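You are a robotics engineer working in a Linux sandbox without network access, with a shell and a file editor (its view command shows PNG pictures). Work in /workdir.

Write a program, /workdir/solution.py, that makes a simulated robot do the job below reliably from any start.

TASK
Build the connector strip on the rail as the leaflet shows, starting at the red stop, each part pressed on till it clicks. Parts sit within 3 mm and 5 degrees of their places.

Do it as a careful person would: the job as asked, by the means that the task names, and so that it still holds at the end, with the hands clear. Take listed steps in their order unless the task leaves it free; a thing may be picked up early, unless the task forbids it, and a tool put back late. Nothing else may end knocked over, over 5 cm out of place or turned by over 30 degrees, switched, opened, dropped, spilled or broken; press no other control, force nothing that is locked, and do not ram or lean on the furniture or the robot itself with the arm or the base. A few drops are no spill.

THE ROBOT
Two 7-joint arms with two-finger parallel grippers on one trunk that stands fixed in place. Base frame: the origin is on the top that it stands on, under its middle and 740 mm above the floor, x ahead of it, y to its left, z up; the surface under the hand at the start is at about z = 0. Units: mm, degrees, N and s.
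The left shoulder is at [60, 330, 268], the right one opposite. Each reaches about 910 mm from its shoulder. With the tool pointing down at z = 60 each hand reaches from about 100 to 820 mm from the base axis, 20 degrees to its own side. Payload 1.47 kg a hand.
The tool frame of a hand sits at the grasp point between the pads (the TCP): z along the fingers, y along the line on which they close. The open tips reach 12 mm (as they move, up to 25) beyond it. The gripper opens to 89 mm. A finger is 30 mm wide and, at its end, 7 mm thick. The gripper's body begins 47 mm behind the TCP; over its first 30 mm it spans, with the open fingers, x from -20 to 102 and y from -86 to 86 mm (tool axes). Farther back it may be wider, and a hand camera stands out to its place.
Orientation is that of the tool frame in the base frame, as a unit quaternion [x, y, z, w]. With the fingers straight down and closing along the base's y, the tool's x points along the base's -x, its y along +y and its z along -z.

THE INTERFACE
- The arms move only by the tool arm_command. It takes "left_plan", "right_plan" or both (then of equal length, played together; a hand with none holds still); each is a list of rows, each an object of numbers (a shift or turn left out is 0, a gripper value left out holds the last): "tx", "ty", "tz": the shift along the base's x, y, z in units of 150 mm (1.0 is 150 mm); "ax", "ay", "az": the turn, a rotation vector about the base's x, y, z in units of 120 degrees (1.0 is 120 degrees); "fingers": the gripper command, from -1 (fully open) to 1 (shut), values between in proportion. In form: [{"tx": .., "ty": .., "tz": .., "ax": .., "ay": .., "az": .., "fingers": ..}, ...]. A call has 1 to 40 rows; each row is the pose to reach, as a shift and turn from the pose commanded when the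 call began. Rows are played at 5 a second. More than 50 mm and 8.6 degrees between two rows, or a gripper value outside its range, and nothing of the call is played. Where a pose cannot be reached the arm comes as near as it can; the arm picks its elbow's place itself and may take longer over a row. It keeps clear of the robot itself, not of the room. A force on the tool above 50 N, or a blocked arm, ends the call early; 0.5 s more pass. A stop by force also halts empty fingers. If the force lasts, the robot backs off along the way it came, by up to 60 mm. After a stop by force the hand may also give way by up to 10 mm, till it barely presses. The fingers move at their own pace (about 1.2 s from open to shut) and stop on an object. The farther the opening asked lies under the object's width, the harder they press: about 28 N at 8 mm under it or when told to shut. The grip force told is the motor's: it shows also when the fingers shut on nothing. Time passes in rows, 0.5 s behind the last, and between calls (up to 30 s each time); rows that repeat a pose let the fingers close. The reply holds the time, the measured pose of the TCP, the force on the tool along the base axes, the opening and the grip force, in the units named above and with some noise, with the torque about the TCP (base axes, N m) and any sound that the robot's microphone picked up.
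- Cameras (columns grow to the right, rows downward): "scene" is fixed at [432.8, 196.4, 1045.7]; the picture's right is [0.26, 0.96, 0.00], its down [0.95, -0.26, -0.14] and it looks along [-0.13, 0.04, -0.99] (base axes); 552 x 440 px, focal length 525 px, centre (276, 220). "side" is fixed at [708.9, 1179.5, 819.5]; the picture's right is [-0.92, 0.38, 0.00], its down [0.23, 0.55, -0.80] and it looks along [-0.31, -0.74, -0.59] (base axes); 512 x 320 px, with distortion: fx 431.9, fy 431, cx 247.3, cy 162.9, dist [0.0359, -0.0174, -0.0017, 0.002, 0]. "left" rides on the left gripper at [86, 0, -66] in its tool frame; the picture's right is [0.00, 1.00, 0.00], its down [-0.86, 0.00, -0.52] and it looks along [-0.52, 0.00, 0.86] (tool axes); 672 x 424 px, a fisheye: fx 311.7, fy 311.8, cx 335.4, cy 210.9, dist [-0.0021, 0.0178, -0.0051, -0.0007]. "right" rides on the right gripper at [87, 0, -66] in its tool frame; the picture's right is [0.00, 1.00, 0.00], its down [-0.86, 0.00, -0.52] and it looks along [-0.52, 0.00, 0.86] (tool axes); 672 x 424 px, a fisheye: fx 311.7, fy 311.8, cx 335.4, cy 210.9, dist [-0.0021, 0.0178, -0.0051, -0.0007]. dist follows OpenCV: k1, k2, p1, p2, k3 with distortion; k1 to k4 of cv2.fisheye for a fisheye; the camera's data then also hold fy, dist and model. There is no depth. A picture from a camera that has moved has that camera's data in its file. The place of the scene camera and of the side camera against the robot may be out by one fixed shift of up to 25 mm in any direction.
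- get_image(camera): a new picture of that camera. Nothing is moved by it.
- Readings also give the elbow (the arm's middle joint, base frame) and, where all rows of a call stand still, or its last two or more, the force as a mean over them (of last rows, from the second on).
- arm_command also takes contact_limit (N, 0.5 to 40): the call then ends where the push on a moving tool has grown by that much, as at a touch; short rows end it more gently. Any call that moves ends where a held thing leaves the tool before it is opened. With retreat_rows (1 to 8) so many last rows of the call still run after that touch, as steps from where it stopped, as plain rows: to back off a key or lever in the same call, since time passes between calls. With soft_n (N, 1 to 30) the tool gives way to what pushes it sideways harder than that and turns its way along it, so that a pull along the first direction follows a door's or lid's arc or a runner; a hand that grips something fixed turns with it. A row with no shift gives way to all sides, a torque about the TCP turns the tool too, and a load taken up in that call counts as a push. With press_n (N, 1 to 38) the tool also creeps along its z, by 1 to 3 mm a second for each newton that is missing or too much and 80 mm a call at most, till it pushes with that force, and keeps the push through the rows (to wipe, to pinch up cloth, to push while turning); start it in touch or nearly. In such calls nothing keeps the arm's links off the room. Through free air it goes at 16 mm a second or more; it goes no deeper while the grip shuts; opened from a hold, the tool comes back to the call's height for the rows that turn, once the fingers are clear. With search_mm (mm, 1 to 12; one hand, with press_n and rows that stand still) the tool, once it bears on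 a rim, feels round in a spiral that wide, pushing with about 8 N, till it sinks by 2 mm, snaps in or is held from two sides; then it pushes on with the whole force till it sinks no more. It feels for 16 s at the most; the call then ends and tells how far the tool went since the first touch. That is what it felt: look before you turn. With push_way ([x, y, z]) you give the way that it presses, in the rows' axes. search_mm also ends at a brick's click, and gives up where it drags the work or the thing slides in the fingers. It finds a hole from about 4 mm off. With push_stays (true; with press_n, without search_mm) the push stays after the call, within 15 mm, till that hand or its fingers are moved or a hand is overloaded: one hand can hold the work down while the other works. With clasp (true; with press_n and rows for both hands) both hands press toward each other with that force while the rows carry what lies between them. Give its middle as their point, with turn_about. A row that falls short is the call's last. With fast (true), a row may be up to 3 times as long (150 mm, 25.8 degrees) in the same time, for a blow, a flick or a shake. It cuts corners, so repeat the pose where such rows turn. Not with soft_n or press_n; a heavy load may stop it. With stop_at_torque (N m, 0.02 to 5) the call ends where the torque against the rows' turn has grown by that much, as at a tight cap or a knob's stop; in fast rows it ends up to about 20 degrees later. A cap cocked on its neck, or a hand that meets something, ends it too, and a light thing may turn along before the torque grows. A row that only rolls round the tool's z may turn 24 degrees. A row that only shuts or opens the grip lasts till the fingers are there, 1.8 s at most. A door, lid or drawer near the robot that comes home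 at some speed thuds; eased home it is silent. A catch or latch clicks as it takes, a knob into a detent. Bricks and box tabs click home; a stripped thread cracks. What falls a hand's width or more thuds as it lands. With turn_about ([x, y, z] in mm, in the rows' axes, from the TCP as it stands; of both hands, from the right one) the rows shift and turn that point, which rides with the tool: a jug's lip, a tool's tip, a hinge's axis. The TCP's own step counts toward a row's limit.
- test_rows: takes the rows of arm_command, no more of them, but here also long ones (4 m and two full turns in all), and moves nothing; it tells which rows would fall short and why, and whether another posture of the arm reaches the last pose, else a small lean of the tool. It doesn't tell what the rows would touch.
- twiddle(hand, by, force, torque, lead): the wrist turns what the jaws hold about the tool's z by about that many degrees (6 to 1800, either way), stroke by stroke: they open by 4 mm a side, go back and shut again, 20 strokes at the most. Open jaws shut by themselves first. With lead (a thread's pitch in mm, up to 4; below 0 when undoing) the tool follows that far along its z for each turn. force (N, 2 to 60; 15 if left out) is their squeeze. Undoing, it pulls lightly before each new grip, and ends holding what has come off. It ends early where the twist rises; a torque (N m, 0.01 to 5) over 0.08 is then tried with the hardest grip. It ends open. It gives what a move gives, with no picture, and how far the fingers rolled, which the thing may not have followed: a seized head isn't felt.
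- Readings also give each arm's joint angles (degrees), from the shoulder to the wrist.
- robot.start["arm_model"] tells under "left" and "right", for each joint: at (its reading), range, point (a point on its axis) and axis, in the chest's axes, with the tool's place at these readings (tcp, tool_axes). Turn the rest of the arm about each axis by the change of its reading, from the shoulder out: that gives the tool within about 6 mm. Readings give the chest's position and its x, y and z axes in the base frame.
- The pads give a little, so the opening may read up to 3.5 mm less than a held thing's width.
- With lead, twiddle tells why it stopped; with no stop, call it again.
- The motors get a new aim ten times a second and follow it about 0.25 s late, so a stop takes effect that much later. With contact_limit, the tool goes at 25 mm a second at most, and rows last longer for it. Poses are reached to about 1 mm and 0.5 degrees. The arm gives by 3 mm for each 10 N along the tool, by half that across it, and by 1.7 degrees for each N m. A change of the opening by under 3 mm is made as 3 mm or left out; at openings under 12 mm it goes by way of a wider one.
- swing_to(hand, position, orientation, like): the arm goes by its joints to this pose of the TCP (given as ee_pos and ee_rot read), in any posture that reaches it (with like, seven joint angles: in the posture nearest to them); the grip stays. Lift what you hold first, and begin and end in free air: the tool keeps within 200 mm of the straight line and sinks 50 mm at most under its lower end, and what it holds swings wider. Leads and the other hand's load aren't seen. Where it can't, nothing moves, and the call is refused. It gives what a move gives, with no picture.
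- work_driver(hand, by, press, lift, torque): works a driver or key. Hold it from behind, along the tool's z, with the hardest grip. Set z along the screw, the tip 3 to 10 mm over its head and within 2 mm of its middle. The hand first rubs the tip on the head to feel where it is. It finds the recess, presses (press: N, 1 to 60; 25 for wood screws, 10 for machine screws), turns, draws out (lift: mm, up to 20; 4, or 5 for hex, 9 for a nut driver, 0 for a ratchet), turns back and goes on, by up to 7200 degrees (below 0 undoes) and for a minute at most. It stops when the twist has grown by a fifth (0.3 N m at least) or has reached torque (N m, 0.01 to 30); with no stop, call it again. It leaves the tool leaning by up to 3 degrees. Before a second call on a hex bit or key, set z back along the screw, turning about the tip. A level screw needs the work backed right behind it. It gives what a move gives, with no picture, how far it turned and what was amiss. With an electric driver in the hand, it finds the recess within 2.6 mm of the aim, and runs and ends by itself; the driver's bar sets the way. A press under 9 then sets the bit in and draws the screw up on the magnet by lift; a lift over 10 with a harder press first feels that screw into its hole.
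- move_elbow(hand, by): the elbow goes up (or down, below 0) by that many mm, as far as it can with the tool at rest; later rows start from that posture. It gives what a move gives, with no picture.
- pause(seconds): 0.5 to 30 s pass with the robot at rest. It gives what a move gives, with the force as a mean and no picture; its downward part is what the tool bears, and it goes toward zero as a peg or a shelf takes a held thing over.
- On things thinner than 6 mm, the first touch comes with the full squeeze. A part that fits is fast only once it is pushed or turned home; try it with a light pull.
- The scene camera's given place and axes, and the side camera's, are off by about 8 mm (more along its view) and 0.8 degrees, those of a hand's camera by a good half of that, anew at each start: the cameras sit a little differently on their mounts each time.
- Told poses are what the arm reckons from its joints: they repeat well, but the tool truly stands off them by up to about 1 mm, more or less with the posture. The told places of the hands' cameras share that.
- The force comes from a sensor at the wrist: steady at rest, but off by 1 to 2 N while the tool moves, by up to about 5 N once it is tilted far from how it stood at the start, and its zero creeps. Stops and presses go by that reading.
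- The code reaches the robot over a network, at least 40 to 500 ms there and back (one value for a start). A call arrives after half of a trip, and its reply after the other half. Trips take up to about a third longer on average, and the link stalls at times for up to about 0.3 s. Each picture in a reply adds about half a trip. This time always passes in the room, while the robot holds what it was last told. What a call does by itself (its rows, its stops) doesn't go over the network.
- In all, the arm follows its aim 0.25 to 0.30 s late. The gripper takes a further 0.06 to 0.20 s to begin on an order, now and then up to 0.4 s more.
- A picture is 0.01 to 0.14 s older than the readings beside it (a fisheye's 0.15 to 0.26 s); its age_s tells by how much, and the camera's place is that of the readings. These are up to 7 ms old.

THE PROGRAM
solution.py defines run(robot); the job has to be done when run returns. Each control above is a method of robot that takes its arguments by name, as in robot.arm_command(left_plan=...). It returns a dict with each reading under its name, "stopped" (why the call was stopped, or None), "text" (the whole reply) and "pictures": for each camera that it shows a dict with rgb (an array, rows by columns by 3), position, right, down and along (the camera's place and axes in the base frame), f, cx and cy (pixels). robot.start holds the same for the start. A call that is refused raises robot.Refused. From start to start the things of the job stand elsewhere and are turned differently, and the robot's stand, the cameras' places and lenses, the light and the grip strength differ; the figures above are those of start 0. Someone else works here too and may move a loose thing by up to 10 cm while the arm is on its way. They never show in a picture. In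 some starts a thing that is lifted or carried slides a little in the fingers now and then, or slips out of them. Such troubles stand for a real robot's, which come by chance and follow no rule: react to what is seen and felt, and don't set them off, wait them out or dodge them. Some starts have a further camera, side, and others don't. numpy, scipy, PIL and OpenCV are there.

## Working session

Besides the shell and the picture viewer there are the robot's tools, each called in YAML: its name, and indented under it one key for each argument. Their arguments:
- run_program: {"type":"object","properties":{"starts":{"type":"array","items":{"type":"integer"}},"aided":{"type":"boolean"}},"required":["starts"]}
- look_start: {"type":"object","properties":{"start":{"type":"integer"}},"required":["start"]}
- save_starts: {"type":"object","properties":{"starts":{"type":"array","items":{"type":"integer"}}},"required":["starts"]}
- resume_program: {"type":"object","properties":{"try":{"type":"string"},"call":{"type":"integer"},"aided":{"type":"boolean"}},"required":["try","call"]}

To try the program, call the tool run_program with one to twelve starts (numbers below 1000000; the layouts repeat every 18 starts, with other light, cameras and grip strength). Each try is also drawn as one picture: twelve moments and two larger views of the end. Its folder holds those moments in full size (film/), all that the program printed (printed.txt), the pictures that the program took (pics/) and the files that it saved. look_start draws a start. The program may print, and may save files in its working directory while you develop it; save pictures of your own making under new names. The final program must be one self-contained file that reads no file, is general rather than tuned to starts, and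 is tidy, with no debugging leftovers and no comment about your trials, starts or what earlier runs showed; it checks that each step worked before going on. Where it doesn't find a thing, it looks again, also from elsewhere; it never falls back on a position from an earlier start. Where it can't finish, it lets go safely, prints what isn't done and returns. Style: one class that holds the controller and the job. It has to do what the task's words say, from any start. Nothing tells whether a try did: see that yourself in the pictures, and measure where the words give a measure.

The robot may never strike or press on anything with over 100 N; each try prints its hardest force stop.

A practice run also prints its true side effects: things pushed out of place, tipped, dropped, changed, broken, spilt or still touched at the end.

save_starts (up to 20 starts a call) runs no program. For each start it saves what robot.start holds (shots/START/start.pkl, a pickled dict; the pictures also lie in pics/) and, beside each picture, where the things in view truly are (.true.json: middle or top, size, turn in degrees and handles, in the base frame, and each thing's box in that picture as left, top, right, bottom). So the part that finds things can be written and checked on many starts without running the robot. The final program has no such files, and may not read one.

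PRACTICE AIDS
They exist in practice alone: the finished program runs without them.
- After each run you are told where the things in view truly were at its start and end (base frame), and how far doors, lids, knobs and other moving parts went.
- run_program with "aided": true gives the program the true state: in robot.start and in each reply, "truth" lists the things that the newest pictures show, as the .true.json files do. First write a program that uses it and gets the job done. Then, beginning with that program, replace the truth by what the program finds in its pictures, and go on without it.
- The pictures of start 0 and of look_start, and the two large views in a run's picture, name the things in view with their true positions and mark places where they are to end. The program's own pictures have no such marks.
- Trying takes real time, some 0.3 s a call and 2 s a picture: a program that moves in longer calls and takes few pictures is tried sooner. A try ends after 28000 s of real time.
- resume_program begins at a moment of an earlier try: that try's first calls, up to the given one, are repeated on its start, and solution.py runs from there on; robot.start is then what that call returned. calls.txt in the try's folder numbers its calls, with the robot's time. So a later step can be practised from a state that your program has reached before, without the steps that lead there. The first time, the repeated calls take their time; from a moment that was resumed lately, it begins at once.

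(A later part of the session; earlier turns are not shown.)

```bash
cd /workdir; cat src/25_grips.py src/30_class.py
```

```text
def seating_grips(kind):
    """The upright grips with which a part is pressed home, with the camera on either side.
    The fingers keep off the neighbour, which is toward the part's -y, or a bridge's -x."""
    form = SHAPES[kind]
    beside = (0, 16.6 - form.thickness / 2)
    if "bridge" in kind:
        across, width, spot = (1, 0, 0), form.thickness, (max(0, 17.5 - form.width / 2), 0, 15)
    elif kind == "partition plate":
        across, width, spot = (0, 1, 0), form.width, (0, 0, 42)
    elif kind == "marker tag":
        across, width, spot = (0, 1, 0), form.width, (*beside, 15)
    else:
        across, width, spot = (0, 1, 0), 2 * form.boxes[1, 1], (*beside, form.boxes[1, 4] + 1.3)
    return [Record(tool=frame(side * np.array(across), -UP, spot) @ shift(0, 0, -tip_reach(width)),
                   width=width, cost=0.0) for side in (1, -1)]


def handling_grips(kind):
    """Grips on a part's edges that keep the fingers just off the bench when it lies on its -y
    face. Those that lean toward its head also let it be stood up."""
    form = SHAPES[kind]
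    body, half = form.boxes[0], form.thickness / 2
    pinned = form.slot is not None and kind != "partition plate"
    low = 0 if pinned else body[4]
    choices = [(turn("x", -lean) @ frame((0, side, 0), -UP), 0, form.width, lean)
               for lean in (20, 25, 30, 45, 60, 75, 90, 105, 120, 135) for side in (1, -1)]
    choices += [(turn("z", tilt) @ frame((side, 0, 0), (0, -1, 0)), 2, form.height - low, 90 - abs(tilt))
                for tilt in (0, 15, -15, 30, -30, 45, -45) for side in (1, -1)]
    grips = []
    for (tool, axis, width, lean), lift in itertools.product(choices, (0, 3)):
        pad = carry(tool, patch(0, 22, -15, 15, 0, 1)[:, [1, 2, 0]] + (0, 0, tip_reach(width) - 22))
        place = np.array([0, min(1.6, 0.6 * half) + lift - half - pad[:, 1].min(), 0])
        touching = pad[pad[:, 1] + place[1] < half]
        if not len(touching):
            continue
        place[0] = -touching[:, 0].mean()
        place[2] = (body[4:].mean() - touching[:, 2].mean() if axis == 0 else (form.height + low) / 2)
        if axis == 0 and lean <= 60:
            place[2] = max(place[2], (8 if pinned else 14 if form.slot else 2.5) - pad[:, 2].min())
        area = (touching[:, 2] + place[2] < body[5]).sum() if axis == 0 else len(touching)
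        if area > min(25, form.thickness * 2):
            stands = axis == 0 and lean < 90 and not lift and tool[1, 0] > 0
            grips.append(Record(tool=shift(place) @ tool, width=width, stands=stands,
                                cost=0.3 * lift + (axis == 2) * 1.0 + 20 / area))
    return grips


Setback = RuntimeError  # a step went wrong; the job goes on from a new look


class StripBuilder:
    """The controller of both arms and the job."""

    def __init__(self, robot):
        self.robot = robot
        self.now = robot.start
        chest = np.array(robot.start["chest position"], float)
        self.arms = {hand: make_arm(robot.start["arm_model"][hand], chest, side)
                     for hand, side in zip(HANDS, (-1, 1))}
        self.random = np.random.default_rng(0)
        self.mounts, self.rail_by_hand, self.parking = {}, {}, {}
        self.trails = {hand: [] for hand in HANDS}
        self.rail = self.leaflet = self.held = self.working = None
        self.holder = None  # in the rail's frame
        self.loose, self.good_places = [], []
        self.done = 0  # steps
        self.surveyed = self.clicked = False

    # Readings

    def pose(self, hand):
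        pose = shift(np.array(self.now[hand + "_ee_pos"], float))
        pose[:3, :3] = Rotation.from_quat(self.now[hand + "_ee_rot"]).as_matrix()
        return pose

    def joints(self, hand):
        return np.radians(self.now[hand + "_joint angles"])

    def opening(self, hand):
        return self.now[hand + "_opening"]

    def force(self, hand):
        return np.array(self.now[hand + "_wrist_force"], float)

    # The room

    def trunk(self):
        """The mast between the arms and the column under each shoulder."""
        things = [solids([(0, 0, 0, 0, 0, 30), (0, 0, 0, 0, 30, 90)], radius=(52, 38)),
                  solids([(-105, 70, -28, 28, 80, 128)], radius=6),
                  solids([(0, 0, 0, 0, 0, 900)], shift(0, 0, 115) @ turn("y", -14.6), 30)]
        for arm in self.arms.values():
            things.append(solids([(0, 0, 0, 0, 0, 150), (0, 0, 0, 0, -10, 8), (-75, 0, 0, 0, 20, 50)],
                                 shift(*arm.shoulder[:2]), (56, 65, 28)))
        return np.vstack(things)

    def furniture(self):
        """What stands round the bench top, and the leaflet; room for it while it is not found."""
        if self.rail is None:
            return NOTHING
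        return np.vstack([solids(SURROUNDINGS, self.rail),
                          solids([(-360, 330, 170, 470, 0, 275)], self.rail) if self.leaflet is None
                          else solids([LEAFLET], self.leaflet @ turn("x", -LEAFLET_LEAN))])

    def jigs(self):
        """The rail on its plate, with the stop, and the holder."""
        return np.vstack([solids([PLATE, RAIL, STOP], self.rail), NOTHING if self.holder is None
                          else solids([HOLDER, HOLDER_LUGS], self.rail @ self.holder)])

    def slot(self, kind):
        """The pose of a part that stands in its slot of the holder."""
        along, _, _, yaw = SHAPES[kind].slot
        return self.rail @ self.holder @ shift(along, 0, SLOT_FLOOR) @ turn("z", yaw)

    def seat(self, step):
        kind, along, height = STEPS[step]
        return self.rail @ shift(along, 0, height) @ turn("z", 0 if "bridge" in kind else -90)

    def strip(self, first=0, last=None):
        """The parts that are home, or those of some steps."""
        return np.vstack([NOTHING] + [solids(SHAPES[STEPS[step][0]].boxes[:2], self.seat(step))
                                      for step in range(first, self.done if last is None else last)])

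    def others(self, part):
        """The loose parts but one."""
        return np.vstack([NOTHING] + [solids(SHAPES[other.kind].boxes, other.pose)
                                      for other in self.loose if other is not part])

    def arm_solids(self, hand, margin, joints=None):
        joints = self.joints(hand) if joints is None else joints
        balls = self.arm_balls(hand, joints, self.opening(hand))[0]
        balls = balls[balls[:, 3] > 8]
        return solids(np.repeat(balls[:, :3], 2, axis=1), radius=balls[:, 3] + margin)

    def obstacles(self, hand, without=None, at_once=False):
        """Everything that this hand's arm has to keep off, now or once the other is parked."""
        top, other = 0 if self.surveyed else 66, HANDS[hand == "left"]
        things = [solids([(-3000, 3000, -3000, 3000, -500, top)]), self.furniture(), self.trunk(),
                  self.arm_solids(other, 15, None if at_once else self.parking[other][0])]
        if self.rail is not None:
            things += [self.jigs(), self.strip()]
        return np.vstack(things + [self.others(without)])

    def hand_balls(self, opening, held=None):
        balls = [BODY_BALLS, finger_balls(opening)]
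        if held is not None:
            points = carry(held.pose, corners(SHAPES[held.kind].boxes).reshape(-1, 3))
            balls.append(np.column_stack([points, np.full(len(points), 2.0)]))
        return np.vstack(balls)

    def arm_balls(self, hand, joints, opening, held=None):
        """For each row of joints: the balls of the arm, then those of the hand."""
        arm, tool = self.arms[hand], self.hand_balls(opening, held)
        links = link_poses(arm, joints)
        riders = links[:, ARM_BALLS[:, 0].astype(int) - 1]
        centres = np.concatenate([
            np.einsum("nkab,kb->nka", riders[..., :3, :3], arm.balls) + riders[..., :3, 3],
            carry(links[:, 6] @ arm.tool, tool[:, :3])], 1)
        radii = np.broadcast_to(np.r_[ARM_BALLS[:, 4], tool[:, 3]], centres.shape[:2])
        return np.concatenate([centres, radii[..., None]], 2)

    def hand_room(self, poses, opening, things):
        """The least gap between the hand and the things, at each tool pose."""
        balls = self.hand_balls(opening)
        return (distance(carry(poses, balls[:, :3]), things) - balls[:, 3]).min(-1)

    def arm_room(self, hand, joints, opening, things, held=None, links_only=False):
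        """The least gap of the arm to the things and to itself, for each row of joints."""
        balls = self.arm_balls(hand, joints, opening, held)
        count, body = len(ARM_BALLS), len(BODY_BALLS)
        moving = balls[:, 3:count if links_only else None]
        gaps = distance(moving[..., :3], things) - moving[..., 3]
        gaps[:, :count - 3] -= 6

        def between(first, second):
            apart = np.linalg.norm(first[:, :, None, :3] - second[:, None, :, :3], axis=-1)
            return (apart - first[:, :, None, 3] - second[:, None, :, 3]).min((1, 2))

        front = balls[:, 15:][:, balls[0, 15:, 3] > 8]
        return np.minimum.reduce([gaps.min(1), between(balls[:, :8], front),
                                  between(balls[:, 8:17], balls[:, count + 2:count + body]) + 10])

    # Planning

    def stations(self, hand, goals, away, opening, things, least=0.5):
        """The tool poses among the goals that this arm can come to in a straight line from
        the shift away: for each its index, its cost and the joints at the line's far end."""
        goals = np.array(goals).reshape(-1, 4, 4)
        away = np.broadcast_to(away, (len(goals), 3))
        index = np.arange(len(goals))
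        for part in (0, 0.1, 0.25, 0.5, 1) if away.any() else (0,):
            poses = goals[index].copy()
            poses[:, :3, 3] += away[index] * part
            index = index[self.hand_room(poses, opening, things) > least]
        if not len(index):
            return []
        first, which = postures(self.arms[hand], goals[index], (0, -35, 35, -70, 70))
        index, joints, room = index[which], first, np.full(len(first), 40.0)
        for part in (0, 0.5, 1) if away.any() else (0,):
            if not len(index):
                return []
            poses = goals[index].copy()
            poses[:, :3, 3] += away[index] * part
            joints, reached = solve_joints(self.arms[hand], poses, joints)
            room = np.minimum(room, self.arm_room(hand, joints, opening, things, links_only=True))
            keep = reached & within_limits(joints) & (room > 4)
            index, joints, first, room = index[keep], joints[keep], first[keep], room[keep]
        if not len(index):
            return []
        spare = np.minimum(np.minimum(first, joints) - JOINT_ROOM[:, 0],
                           JOINT_ROOM[:, 1] - np.maximum(first, joints)).min(1)
        sweep = np.abs(joints - first).max(1)
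        costs = (0.5 * np.abs(first[:, 2]) + 0.4 * np.abs(first[:, 4]) + 4 * (first[:, 5] < 0) + 3 * sweep
                 + 0.25 * np.abs(joints - self.joints(hand)).max(1) * (hand == self.working)
                 + 5 * np.maximum(0, 0.25 - spare) + (40 - room) / 20)
        found = {}
        for row in np.argsort(costs):
            if sweep[row] < 0.6 and index[row] not in found:
                found[index[row]] = Record(hand=hand, index=index[row], cost=costs[row],
                                           joints=joints[row], pose=goals[index[row]],
                                           away=away[index[row]])
        return list(found.values())

    def route(self, hand, goal):
        """Rows of joints that lead to the goal in straight, free lines; None if there are none."""
        arm, start, things = self.arms[hand], self.joints(hand), self.obstacles(hand, at_once=True)

        def room(joints):
            return self.arm_room(hand, joints, self.opening(hand), things, self.held)

        pair = np.array([start, goal])
        ends = room(pair)
        if ends[1] < 0:
            return None

        def free(first, last):
            steps = int(np.abs(last - first) @ JOINT_SWEEP) + 3
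            path = np.linspace(first, last, steps)
            needed = np.minimum.reduce([ends[0] - 2 + 40 * np.abs(path - start).max(1),
                                        ends[1] - 2 + 40 * np.abs(path - goal).max(1),
                                        np.full(steps, 18.0)])
            order = np.argsort(np.arange(steps) * 0.618 % 1)
            return all((room(path[rows]) > needed[rows]).all()
                       for rows in np.split(order, [10, 50]) if len(rows))

        def detours():
            yield []
            for rise in (50, 110, 200):
                lifted, reached = solve_joints(arm, shift(0, 0, rise) @ tool_poses(arm, pair), pair)
                lifted = np.where((reached & within_limits(lifted))[:, None], lifted, pair)
                yield from ([lifted.mean(0)], [lifted[0]], [lifted[1]], list(lifted))
            for lean, bend in TUCKS:
                tucked = [np.r_[row[0], np.radians([lean, 0, bend, 0, 180 - bend - lean]), row[6]]
                          for row in pair]
                yield from ([np.mean(tucked, 0)], tucked[:1], tucked[1:], tucked)

        for path in detours():
            if all(free(a, b) for a, b in zip([start] + path, path + [goal])):
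                return path + [goal]
        back = [start]
        for row in self.trails[hand][:-9:-1]:
            if not free(back[-1], row):
                break
            back.append(row)
        path = self.explore(back, goal, free, lambda rows: rows[(room(rows) > 22) & faces_forward(arm, rows)])
        legs = []
        while path is not None and len(path) > 1:
            path = path[next(at for at in range(len(path) - 1, 0, -1)
                             if at == 1 or free(path[0], path[at])):]
            legs.append(path[0])
        return legs or None

    def explore(self, back, goal, free, clear):
        """Grows trees of free lines, from the way that the arm came and from the goal, till
        the two meet; the way along them."""
        trees = [[back[:count + 1] for count in range(len(back))], [[goal]]]
        for attempt in range(400):
            own, other = trees if attempt % 2 else trees[::-1]
            aim = self.random.uniform(*JOINT_ROOM.T) * (1, 0.5, 0.5, 1, 1, 1, 1)
            branch = min(own, key=lambda branch: np.abs(branch[-1] - aim) @ JOINT_SWEEP)
            steps = branch[-1] + (aim - branch[-1]) * self.random.uniform(0, 0.7, (24, 7))
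            step = next((row for row in clear(steps)[:3] if free(branch[-1], row)), None)
            if step is not None:
                own.append(branch + [step])
                for meeting in sorted(other, key=lambda branch: np.abs(branch[-1] - step) @ JOINT_SWEEP)[:2]:
                    if free(step, meeting[-1]):
                        way = own[-1] + meeting[::-1]
                        return way if attempt % 2 else way[::-1]
        return None

    # Motion

    def act(self, control, **arguments):
        """Calls a control that moves the robot; true if it ran to its end."""
        self.now = getattr(self.robot, control)(**arguments)
        self.clicked |= any(line.startswith("heard") and ("snap" in line or "click" in line)
                            for line in self.now["text"].splitlines())
        if self.held is not None and self.opening(self.working) < self.held.width - 5:
            self.held = None
            raise Setback("the part slipped out of the fingers")
        return not self.now["stopped"] and "out of reach" not in self.now["text"]

    def drive(self, hand, by, twist=np.zeros(3), step=25.0, opening=None, rest=0, **options):
        """Shifts and turns the tool's aim in a straight line."""
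        count = int(np.clip(np.ceil(max(np.linalg.norm(by) / step, np.linalg.norm(twist) / 6)),
                            1, 40 - rest))
        rows = []
        for part in np.minimum(1, np.arange(1, count + rest + 1) / count):
            values = np.r_[by / 150, twist / 120] * part
            rows.append(dict(zip(("tx", "ty", "tz", "ax", "ay", "az"), values.tolist())))
            if opening is not None:
                rows[-1]["fingers"] = float(np.clip(1 - 2 * opening / FULL_OPENING, -1, 1))
        return self.act("arm_command", **{hand + "_plan": rows}, **options)

    def move(self, hand, goal, step=25.0, **options):
        """Takes the tool in a straight line to a pose."""
        return self.drive(hand, *difference(self.pose(hand), goal), step, **options)

    def settle(self, hand, goal, within=0.35):
        """Corrects the tool's pose till it reads right."""
        for gain in (1, 0.8, 0.7, 0.6):
            by, twist = difference(self.pose(hand), goal)
            if np.linalg.norm(by * (1, 1, 0.4)) < within and np.linalg.norm(twist) < 1.5 * within:
                break
            self.drive(hand, gain * by, gain * twist, 10, rest=1)

    def set_fingers(self, hand, opening):
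        self.drive(hand, np.zeros(3), opening=opening, rest=1)

    def swing(self, hand, goal):
        """Goes by the joints, in pieces short enough for the tool to stay near its line; false
        if the robot would not, or took another posture."""
        arm, start = self.arms[hand], self.joints(hand)
        for pieces in range(1, 7):
            path = tool_poses(arm, np.linspace(start, goal, 8 * pieces + 1))[:, :3, 3]
            legs = [path[at:at + 9] for at in range(0, 8 * pieces, 8)]
            if all(np.linalg.norm(leg - np.linspace(leg[0], leg[-1], 9), axis=1).max() < 110
                   and leg[:, 2].min() > leg[[0, -1], 2].min() - 30 for leg in legs):
                break
        for joints in np.linspace(start, goal, pieces + 1)[1:]:
            pose = tool_poses(arm, joints)[0]
            self.trails[hand].append(self.joints(hand))
            try:
                if not self.act("swing_to", hand=hand, position=pose[:3, 3].tolist(),
                                orientation=Rotation.from_matrix(pose[:3, :3]).as_quat().tolist(),
                                like=np.degrees(joints).tolist()):
                    raise Setback("the arm was stopped on its way")
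            except self.robot.Refused:
                return False
            planned, actual = self.arm_balls(hand, [joints, self.joints(hand)], 0)
            if np.linalg.norm(planned - actual, axis=1).max() > 30:
                return False
        return True

    def travel(self, hand, goal):
        """Takes the arm to a row of joints round everything; false if it finds no way."""
        for _ in range(2):
            path = self.route(hand, goal)
            if path is None or all(self.swing(hand, joints) for joints in path):
                return path is not None
        return False

    def choose_parking(self):
        """Ranks the postures in which each arm is least in the way of the other, among those
        that it can swing to freely from over the rail."""
        headings = np.arange(-150, 151, 15)
        rows = np.radians([[(heading, lean, 0, bend, 0, 180 - bend - lean, 0) for heading in headings]
                           for lean, bend in TUCKS])
        things, rows = np.vstack([self.furniture(), self.trunk()]), rows.reshape(-1, 7)
        for hand, other in zip(HANDS, HANDS[::-1]):
            room = self.arm_room(hand, rows, FULL_OPENING, things)
            balls = self.arm_balls(hand, rows, FULL_OPENING)[:, 3:len(ARM_BALLS) + 1, :3]
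            spots = [self.arms[other].shoulder, *carry(self.rail, [(0, 80, 250), (0, 0, 450)])]
            gaps = [np.linalg.norm(balls - spot, axis=2).min(1) for spot in spots]
            x, y, _ = carry(np.linalg.inv(self.rail), balls[:, -1]).T
            trespass = (y > BENCH[2] - 100) * np.maximum(0, np.abs(x) - BENCH[1] + 40)
            passage, home = room.reshape(len(TUCKS), -1).max(0), gaps[1][:len(headings)].argmin()
            passage = [passage[min(at, home):max(at, home) + 1].min() for at in range(len(headings))]
            costs = (10 * np.maximum(0, 66 - room) + 30 * np.maximum(0, 45 - np.tile(passage, len(TUCKS)))
                     + 3 * trespass - sum(gaps))
            self.parking[hand] = rows[np.argsort(costs)[:12]]

    def park(self, hand):
        """Takes the arm out of the way; a posture that there is no way to is struck off."""
        while np.abs(self.parking[hand][0] - self.joints(hand))[:6].max() > 0.25:
            if self.travel(hand, np.r_[self.parking[hand][0, :6], np.clip(self.joints(hand)[6], -2, 2)]):
                return
            if len(self.parking[hand]) == 1:
                raise Setback(f"the {hand} arm cannot get out of the way")
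            self.parking[hand] = self.parking[hand][1:]

    def use(self, hand):
        """Makes this hand the working one; the other gets out of its way."""
        if self.working != hand:
            self.park(HANDS[hand == "left"])
            self.working = hand
        if hand not in self.mounts:
            self.calibrate(hand)
        self.rail = self.rail_by_hand[hand]
```

```bash
cd /workdir; cat src/35_look.py src/40_grasp.py
```

```text
    # Looking

    def picture(self, camera, picture=None):
        """A new view, or one of a given picture, in which the robot and the leaflet are hidden."""
        picture = picture or self.robot.get_image(camera=camera)["pictures"][camera]
        view = make_view(picture, self.mounts.get(camera, np.eye(4)))
        things = [self.trunk()] + [self.arm_solids(hand, 4) for hand in HANDS if hand != camera]
        if camera in HANDS:
            opening, tool = self.opening(camera), self.pose(camera)
            half, tip = opening / 2, tip_reach(opening)
            finger = np.array([(-16.5, 16.5, half - 1, half + 10, tip - 22, tip + 1.5),
                               (-17, 17, half - 1, half + 22, tip - 50, tip - 18),
                               (-22, 22, half - 3, half + 45, -110, tip - 48)])
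            things += [solids(finger, tool), solids(finger, tool @ turn("z", 180)),
                       solids([(-30, 30, -65, 65, -140, -47)], tool)]
            things.append(self.arm_solids(camera, 4)[:12])
        if self.leaflet is not None:
            things.append(self.furniture()[-1:])
        view.screens = np.vstack(things)
        hide(view, view.screens)
        return view

    def viewpoints(self, hand, target, ranges, slants):
        """Stations from which this hand's camera has a spot in the clear part of its picture."""
        lens = frame((0, 1, 0), (-0.518, 0, 0.855), (86, 0, -66)) @ turn("x", 10)
        goals = [shift(target) @ turn("z", heading) @ turn("x", 180 - slant) @ turn("z", roll)
                 @ shift(0, 0, -reach) @ np.linalg.inv(lens)
                 for reach in ranges for slant in slants
                 for heading in range(0, 360, 60 if slant else 360) for roll in range(0, 360, 45)]
        things = self.obstacles(hand)
        screens = np.vstack([self.trunk(), self.furniture()])
        found = self.stations(hand, goals, np.zeros(3), self.opening(hand), things, 22)
        for station in found:
            station.eye = (station.pose @ lens)[:3, 3]
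        return [station for station in found
                if not blocked(station.eye, target + UP * 10, screens, 12)]

    def visit(self, stations):
        """Goes to the cheapest of the stations that there is a way to, and returns it."""
        for station in sorted(stations, key=lambda station: station.cost)[:6]:
            if self.travel(station.hand, station.joints):
                return station
        return None

    def sight(self, hand):
        """A view through the hand's camera once it has come to rest."""
        self.act("pause", seconds=0.5)
        return self.picture(hand)

    def look_at(self, hand, target, ranges, slants=(0, 25)):
        """A view of a spot through this hand's camera; None if the arm cannot get there."""
        return self.visit(self.viewpoints(hand, target, ranges, slants)) and self.sight(hand)

    def views_around(self, hand, target, ranges, slants):
        """Views of a spot, each as unlike the ones before as is convenient."""
        stations, visited = self.viewpoints(hand, target, ranges, slants), []
        costs = [station.cost for station in stations]
        while True:
            for station, cost in zip(stations, costs):
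                novelty = min([np.linalg.norm(station.eye - other.eye) / 50 + np.linalg.norm(
                    difference(station.pose, other.pose)[1]) / 30 for other in visited], default=0)
                station.cost = 0.6 * cost - novelty + 0.3 * np.abs(station.joints - self.joints(hand)).max()
            visited.append(self.visit(stations))
            if visited[-1] is None:
                return
            yield self.sight(hand)

    def first_views(self):
        """Views from the start, then from both hands raised and turned this way and that."""
        pictures = self.robot.start["pictures"]
        views = {camera: self.picture(camera, picture) for camera, picture in pictures.items()}
        for hand in HANDS:
            rise = shift(0, 0, max(0, 370 - self.pose(hand)[2, 3]))
            self.move(hand, rise @ self.pose(hand), 45, opening=FULL_OPENING)
        yield from sorted(views.items())
        for hand in HANDS:
            home = self.pose(hand)
            away = -np.sign(self.joints(hand)[6]) * self.arms[hand].axes[6, 2]
            for roll in (0, 70, 140):
                self.move(hand, home @ turn("z", roll * away) @ turn("y", 35), 45, rest=2)
                yield hand, self.picture(hand)
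            self.move(hand, home @ turn("z", 140 * away), 45)
            yield "scene", self.picture("scene")

    def find_rail(self):
        """Finds the rail and the leaflet roughly."""
        looks, hand_views = looks_of_fixtures(), []
        for camera, view in self.first_views():
            hand_views += [view] * (camera in HANDS)
            if self.rail is None:
                rail, mark = locate([view], looks["rail"], shift(350), (400, 600, 180), self.random)
                self.rail = rail if mark > 0.66 else None
            if self.rail is not None and len(hand_views) > 1:
                leaflet, mark = locate(hand_views, looks["leaflet"], self.rail @ shift(0, 260),
                                       (300, 160, 40), self.random)
                if mark > 0.7:
                    self.leaflet = leaflet
                    return self.choose_parking()
        raise Setback("the rail or the leaflet was not found")

    def find_holder(self, hand):
        """Finds the holder from above, then its slots from close by."""
        for spot in ((150, 60, 0), (-150, 60, 0), (0, -100, 0)):
            view = self.look_at(hand, carry(self.rail, spot), (340,))
            if view is None:
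                continue
            hide(view, self.jigs(), ("pale", "black"), 3)
            holder, mark = locate([view], looks_of_fixtures()["holder"], self.rail @ shift(spot),
                                  (300, 250, 90), self.random)
            if mark < 0.6:
                continue
            for slants in ((0,), (20,), (35,)):
                close = self.look_at(hand, holder[:3, 3], (200,), slants)
                pose = close and find_slots(close, holder)
                if pose is not None:
                    self.holder = np.linalg.inv(self.rail) @ pose
                    return [view, close]
        raise Setback("the holder was not found")

    def calibrate(self, hand):
        """Finds how this hand's camera sits on its mount, and the rail's exact place as this
        arm reckons it, from the plate's four screws seen from several sides."""
        self.set_fingers(hand, FULL_OPENING)
        view = self.look_at(hand, self.rail[:3, 3], (330,))
        if view is None:
            raise Setback(f"the {hand} hand cannot look at the rail")
        if not self.rail_by_hand:
            self.rail, _ = locate([view], looks_of_fixtures()["rail"], self.rail, (60, 60, 10), self.random)
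        views = [view]
        for view in itertools.islice(self.views_around(hand, self.rail[:3, 3], (190, 240), (0, 18, 36)), 10):
            views.append(view)
            if len(views) >= 5:
                mount, rail, count, miss = adjust_mount(views, self.pose(hand), self.rail, self.random)
                if count >= 18 and miss < 1.2:
                    self.mounts[hand], self.rail_by_hand[hand] = mount, rail
                    return
        raise Setback(f"the {hand} hand's camera could not be checked on the rail's screws")

    def wanted(self):
        """The kinds of the parts that are not home yet and whose place is not known."""
        kinds = [step[0] for step in STEPS[self.done:]]
        for part in self.loose + [self.held] * (self.held is not None):
            if part.kind in kinds:
                kinds.remove(part.kind)
        return kinds

    def mask_surroundings(self, view):
        """Hides what could be taken for a loose part: fixtures, the strip, what is off the bench."""
        left, right, front, back = BENCH
        hide(view, self.jigs(), ("pale", "black"), 2)
        hide(view, np.vstack([solids([STOP], self.rail), self.strip()]), margin=2)
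        hide(view, solids([(-9e4, left + 25, -9e4, 9e4, -9, 1), (right - 25, 9e4, -9e4, 9e4, -9, 1),
                           (-9e4, 9e4, -9e4, front + 15, -9, 1), (-9e4, 9e4, back - 25, 9e4, -9, 1)],
                          self.rail))
        if self.held is not None:
            held = solids(SHAPES[self.held.kind].boxes, self.tips(self.working), 5)
            view.screens = np.vstack([view.screens, held])
            hide(view, held)

    def agreement(self, view, kind, pose):
        """How much of a part at this pose would show, and how much of that has its colours."""
        pixels = project(view, carry(pose, corners(SHAPES[kind].boxes).reshape(-1, 3)))
        if not in_picture(view, pixels).all():
            return 0.0, 0.0
        eye, (rows, columns) = view.pose[:3, 3], np.nonzero(silhouette(view, kind, pose))
        points = eye + rays(view, np.column_stack([columns, rows])) * (np.linalg.norm(pose[:3, 3] - eye) - 25)
        labels = view.labels[rows, columns]
        shown = labels[(labels != HIDDEN) & ~blocked(eye, points, np.vstack([view.screens, self.strip()]))]
        return len(shown) / max(len(labels), 1), np.isin(shown, own_colours(kind)).sum() / max(len(shown), 1)

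    def notice(self, view, measured=None):
        """Brings the list of loose parts up to date with what this view shows."""
        self.mask_surroundings(view)
        eye, explained = view.pose[:3, 3], np.zeros(view.labels.shape, np.uint8)
        for part in list(self.loose):
            shown, agrees = self.agreement(view, part.kind, part.pose)
            reach = np.linalg.norm(middle_of(part) - eye)
            plain = (part is not measured and reach < min(520, 2.2 * eye[2])
                     and not blocked(eye, middle_of(part), self.others(part), 8))
            if plain and shown > 0.6 and agrees < 0.4:
                self.forget(part)
            elif not plain or shown < 0.85 or agrees > 0.7 and reach > 0.6 * part.reach:
                explained |= silhouette(view, part.kind, part.pose)
        explained = cv2.dilate(explained, np.ones((5, 5), np.uint8)) > 0
        kinds = {step[0] for step in STEPS[self.done:]}
        for colour in sorted({SHAPES[kind].colour for kind in kinds}):
            same = sorted(kind for kind in kinds if SHAPES[kind].colour == colour)
            own = (view.labels == COLOURS.index(colour)) & ~explained
            own = cv2.morphologyEx(own.astype(np.uint8), cv2.MORPH_OPEN, np.ones((3, 3), np.uint8))
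            count, blobs, sizes, centres = cv2.connectedComponentsWithStats(own)
            for number in range(1, count):
                spot = on_level(view, centres[number], 10)
                reach = np.linalg.norm(spot - eye)
                area = sizes[number, cv2.CC_STAT_AREA] * (reach / view.focal[0]) ** 2
                if not 170 < area < 6000 or reach > 560 or eye[2] < 0.5 * reach:
                    continue
                blob = blobs == number
                blob |= (cv2.dilate(blob.astype(np.uint8), np.ones((3, 3), np.uint8),
                                    iterations=int(13 * view.focal[0] / reach)) > 0
                         ) & np.isin(view.labels, own_colours(same[0])[1:]) & ~explained
                part = match_blob(view, blob, same)
                if part and part.mark > 0.68 and self.agreement(view, part.kind, part.pose)[0] > 0.6:
                    part.reach, part.inspected = reach, False
                    self.record(part)

    def record(self, part):
        """Adds a part to the list, in place of what was thought to lie there."""
        self.loose = [other for other in self.loose
                      if np.linalg.norm(middle_of(other) - middle_of(part))
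                      > (24 if SHAPES[other.kind].colour == SHAPES[part.kind].colour else 10)] + [part]
        same = [other for other in self.loose if other.kind == part.kind]
        if len(same) > [step[0] for step in STEPS[self.done:]].count(part.kind):
            self.forget(max(same, key=lambda other: other.reach / 1000 - other.mark
                            - 0.15 * (other is part)))

    def forget(self, part):
        self.loose = [other for other in self.loose if other is not part]

    def survey(self, near):
        """Looks over the bench, from a spot outward, till every part is accounted for."""
        cells = carry(self.rail, patch(-500, 500, -260, 400, 0, 55))
        cells = cells[distance(cells + UP * 10, np.vstack([self.furniture(), self.trunk()])) > 12]
        for ranges, slants in (((340,), (0, 22)), ((230,), (20, 40))):
            unseen = np.ones(len(cells), bool)
            while self.wanted() and unseen.any():
                costs = np.linalg.norm(cells - near, axis=1) + 1e6 * ~unseen
                cell = costs.argmin()
                crowd = unseen & (np.linalg.norm(cells - cells[cell], axis=1) < 170)
                target, view = cells[crowd].mean(0) if crowd.sum() > 3 else cells[cell], None
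                for hand in sorted(HANDS, key=lambda hand: hand != self.working):
                    if view is None and self.viewpoints(hand, target, ranges, slants):
                        self.use(hand)
                        view = self.look_at(hand, target, ranges, slants)
                unseen &= np.linalg.norm(cells - cells[cell], axis=1) > 60
                if view is not None:
                    self.notice(view)
                    around = cells[:, None] + rim(0, 0, 0, 0, 8, 30, 1)
                    clear = in_picture(view, project(view, around)).all(1)
                    clear &= ~blocked(view.pose[:3, 3], around, view.screens).any(1)
                    unseen &= ~(clear & (np.linalg.norm(cells - view.pose[:3, 3], axis=1) < 1.35 * ranges[0]))
        self.surveyed = True

    def screened(self, view, part):
        """The view, told what else may stand in front of a part."""
        screens = np.vstack([view.screens, self.jigs(), self.strip(), self.others(part)])
        return Record(**{**vars(view), "screens": screens})

    def may_lean(self, part):
        """Whether a part is so near something else that it may rest on it."""
        things = np.vstack([self.jigs(), self.strip(), self.trunk(), self.furniture(), self.others(part)])
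        return not part.inspected and distance(carry(part.pose, EDGES[part.kind][0]), things).min() < 3

    def inspect(self, part):
        """Measures a part from several sides, in whatever way it leans."""
        part.inspected, sight = True, (middle_of(part), (165, 210), (0, 20, 40))
        for hand in sorted(HANDS, key=lambda hand: hand != self.working):
            if len(self.viewpoints(hand, *sight)) > 5:
                self.use(hand)
                views = [self.screened(view, part)
                         for view in itertools.islice(self.views_around(hand, *sight), 3)]
                middle, axes = middle_of(part), ((1, 0, 0), (0, 1, 0))
                guesses = [part.pose] + [shift(middle + 3 * UP) @ turn(axis, lean) @ shift(-middle) @ part.pose
                                         for axis in axes for lean in (-15, 15)]
                pose, support = max((fit(views, part.kind, guess, (5, 5, 5, 15, 15, 10)) for guess in guesses),
                                    key=lambda result: result[1])
                if support > 0.45:
                    part.pose = pose
                return

    # Choosing grips and places

    def holds(self, hand, poses, grips, without, spare=0.0, slanting=False):
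        """Stations for every grip on a part at every pose, each marked with both. The hand
        comes from straight above or, slanting, along its fingers."""
        things, found = self.obstacles(hand, without), []
        for width in {grip.width for grip in grips} if poses else ():
            pairs = [(pose, grip) for pose in poses for grip in grips if grip.width == width]
            goals = np.array([shift(UP * spare) @ pose @ grip.tool for pose, grip in pairs])
            away = (0.3 * UP - 0.75 * goals[:, :3, 2] if slanting else UP) * HOVER
            for station in self.stations(hand, goals, away, width + GAPE, things):
                station.place, station.grip = pairs[station.index]
                station.spare = spare
                station.cost += station.grip.cost + 0.5 * slanting
                found.append(station)
        return found

    def picks(self, part, grips):
        """All the ways in which a hand can take a part where it is."""
        found = []
        for hand, slanting in itertools.product(HANDS, (False, True)):
            left = [grip for grip in grips if not any(p.hand == hand and p.grip is grip for p in found)]
            found += self.holds(hand, [part.pose, part.pose @ turn("z", 180)], left, None, 0.0, slanting)
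        return found

    def free_places(self, part, rest, near, count):
        """Poses for a part that rests in a given way at clear spots of the bench: those that
        have served before, then new ones, mostly near a given spot."""
        known = [place for way, place in self.good_places if way == round(rest[2, 2])][-8:]
        spots = near + self.random.normal(0, 190, (count * 15, 3))
        places = known + [shift(x, y) @ turn("z", self.random.uniform(0, 360)) for x, y, _ in spots]
        spots = np.array(places)[:, :3, 3]
        left, right, front, back = BENCH
        local = carry(np.linalg.inv(self.rail), spots)[:, :2]
        clear = ((local > (left + 130, front + 100)) & (local < (right - 130, back))).all(1)
        things = self.obstacles(self.working, part)[1:]
        clear &= np.minimum(distance(spots + UP * 5, things), distance(spots + UP * 90, things)) > 58
        return [Record(level=place, pose=place @ rest) for place, free in zip(places, clear) if free][:count]

    def remember(self, target):
        """Notes the places on a target's way to the seat, to be tried first next time."""
        while target.then is not None:
            if target.level is not None and all(target.level is not place for _, place in self.good_places):
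                self.good_places.append((round(target.pose[2, 2]), target.level))
            target = target.then

    def hand_cost(self, hand, before):
        return 1.5 * (hand != before) + 1.5 * (hand not in self.mounts)

    def transfers(self, part, picks, targets, spare):
        """For each pick the best put with its hand and grip at one of the targets, cheapest
        first. A target is a pose with the cost of the rest of the way and the hand for it."""
        found = []
        for hand in HANDS:
            own = sorted((pick for pick in picks if pick.hand == hand), key=lambda pick: pick.cost)
            grips = list({id(pick.grip): pick.grip for pick in own}.values())[:12]
            puts = self.holds(hand, [target.pose for target in targets], grips, part, spare)
            for put in puts:
                put.target = next(target for target in targets if target.pose is put.place)
                put.cost += put.target.cost + self.hand_cost(put.target.hand or hand, hand)
            for pick in own:
                options = [Record(pick=pick, put=put, cost=pick.cost + put.cost
                                  + 0.5 * np.abs(pick.joints - put.joints).max()
                                  + np.linalg.norm(pick.pose[:3, 3] - put.pose[:3, 3]) / 350)
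                           for put in puts if put.grip is pick.grip]
                found += sorted(options, key=lambda option: option.cost)[:1]
        return sorted(found, key=lambda option: option.cost)

    def plan(self, part, step):
        """The ways to bring a part nearer to its seat, best first: straight there if it stands,
        else stood up on the bench or in the holder, else laid where that can be done."""
        kind, twin = part.kind, turn("z", 180)
        upright, handling = seating_grips(kind), handling_grips(kind)
        standing = [grip for grip in handling if grip.stands]
        seat = self.seat(step)
        near = (2 * seat[:3, 3] + part.pose[:3, 3]) / 3
        picks = self.picks(part, upright + handling)

        def from_here(targets, spare, grips):
            usable = [pick for pick in picks if any(pick.grip is grip for grip in grips)]
            options = self.transfers(part, usable, targets, spare)
            return sorted(options, key=lambda option: option.cost
                          + self.hand_cost(option.pick.hand, self.working))

        def by_way_of(places, grips, targets, spare):
            """Those of the places from which a target can be reached, as targets themselves."""
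            poses = [place.pose for place in places]
            onward = [pick for hand in HANDS for pick in self.holds(hand, poses, grips, part)]
            useful = []
            for option in self.transfers(part, onward, targets, spare):
                place = next(place for place in places if place.pose is option.pick.place)
                if not hasattr(place, "then"):
                    place.cost, place.hand, place.then = option.cost, option.pick.hand, option.put.target
                    useful.append(place)
            return useful[:20]

        home = [Record(pose=seat, cost=0.0, hand=None, then=None)]
        options = from_here(home, 0.0, upright) if step == self.done else []
        spare = SHORT_OF_SLOT if SHAPES[kind].slot else 0.0
        for count in (25, 70, 200) if picks else ():
            if options:
                break
            places = ([Record(level=None, pose=self.slot(kind))] if spare
                      else self.free_places(part, np.eye(4), near, count))
            stands = by_way_of(places, upright, home, 0.0)
            stands += [Record(**{**vars(stand), "pose": stand.pose @ twin}) for stand in stands]
            options = from_here(stands, spare, handling + upright)
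            if not options and stands:
                places = self.free_places(part, resting_poses(kind)[0], near, 2 * count)
                options = from_here(by_way_of(places, standing, stands, spare), 0.0, handling)
        return options
```

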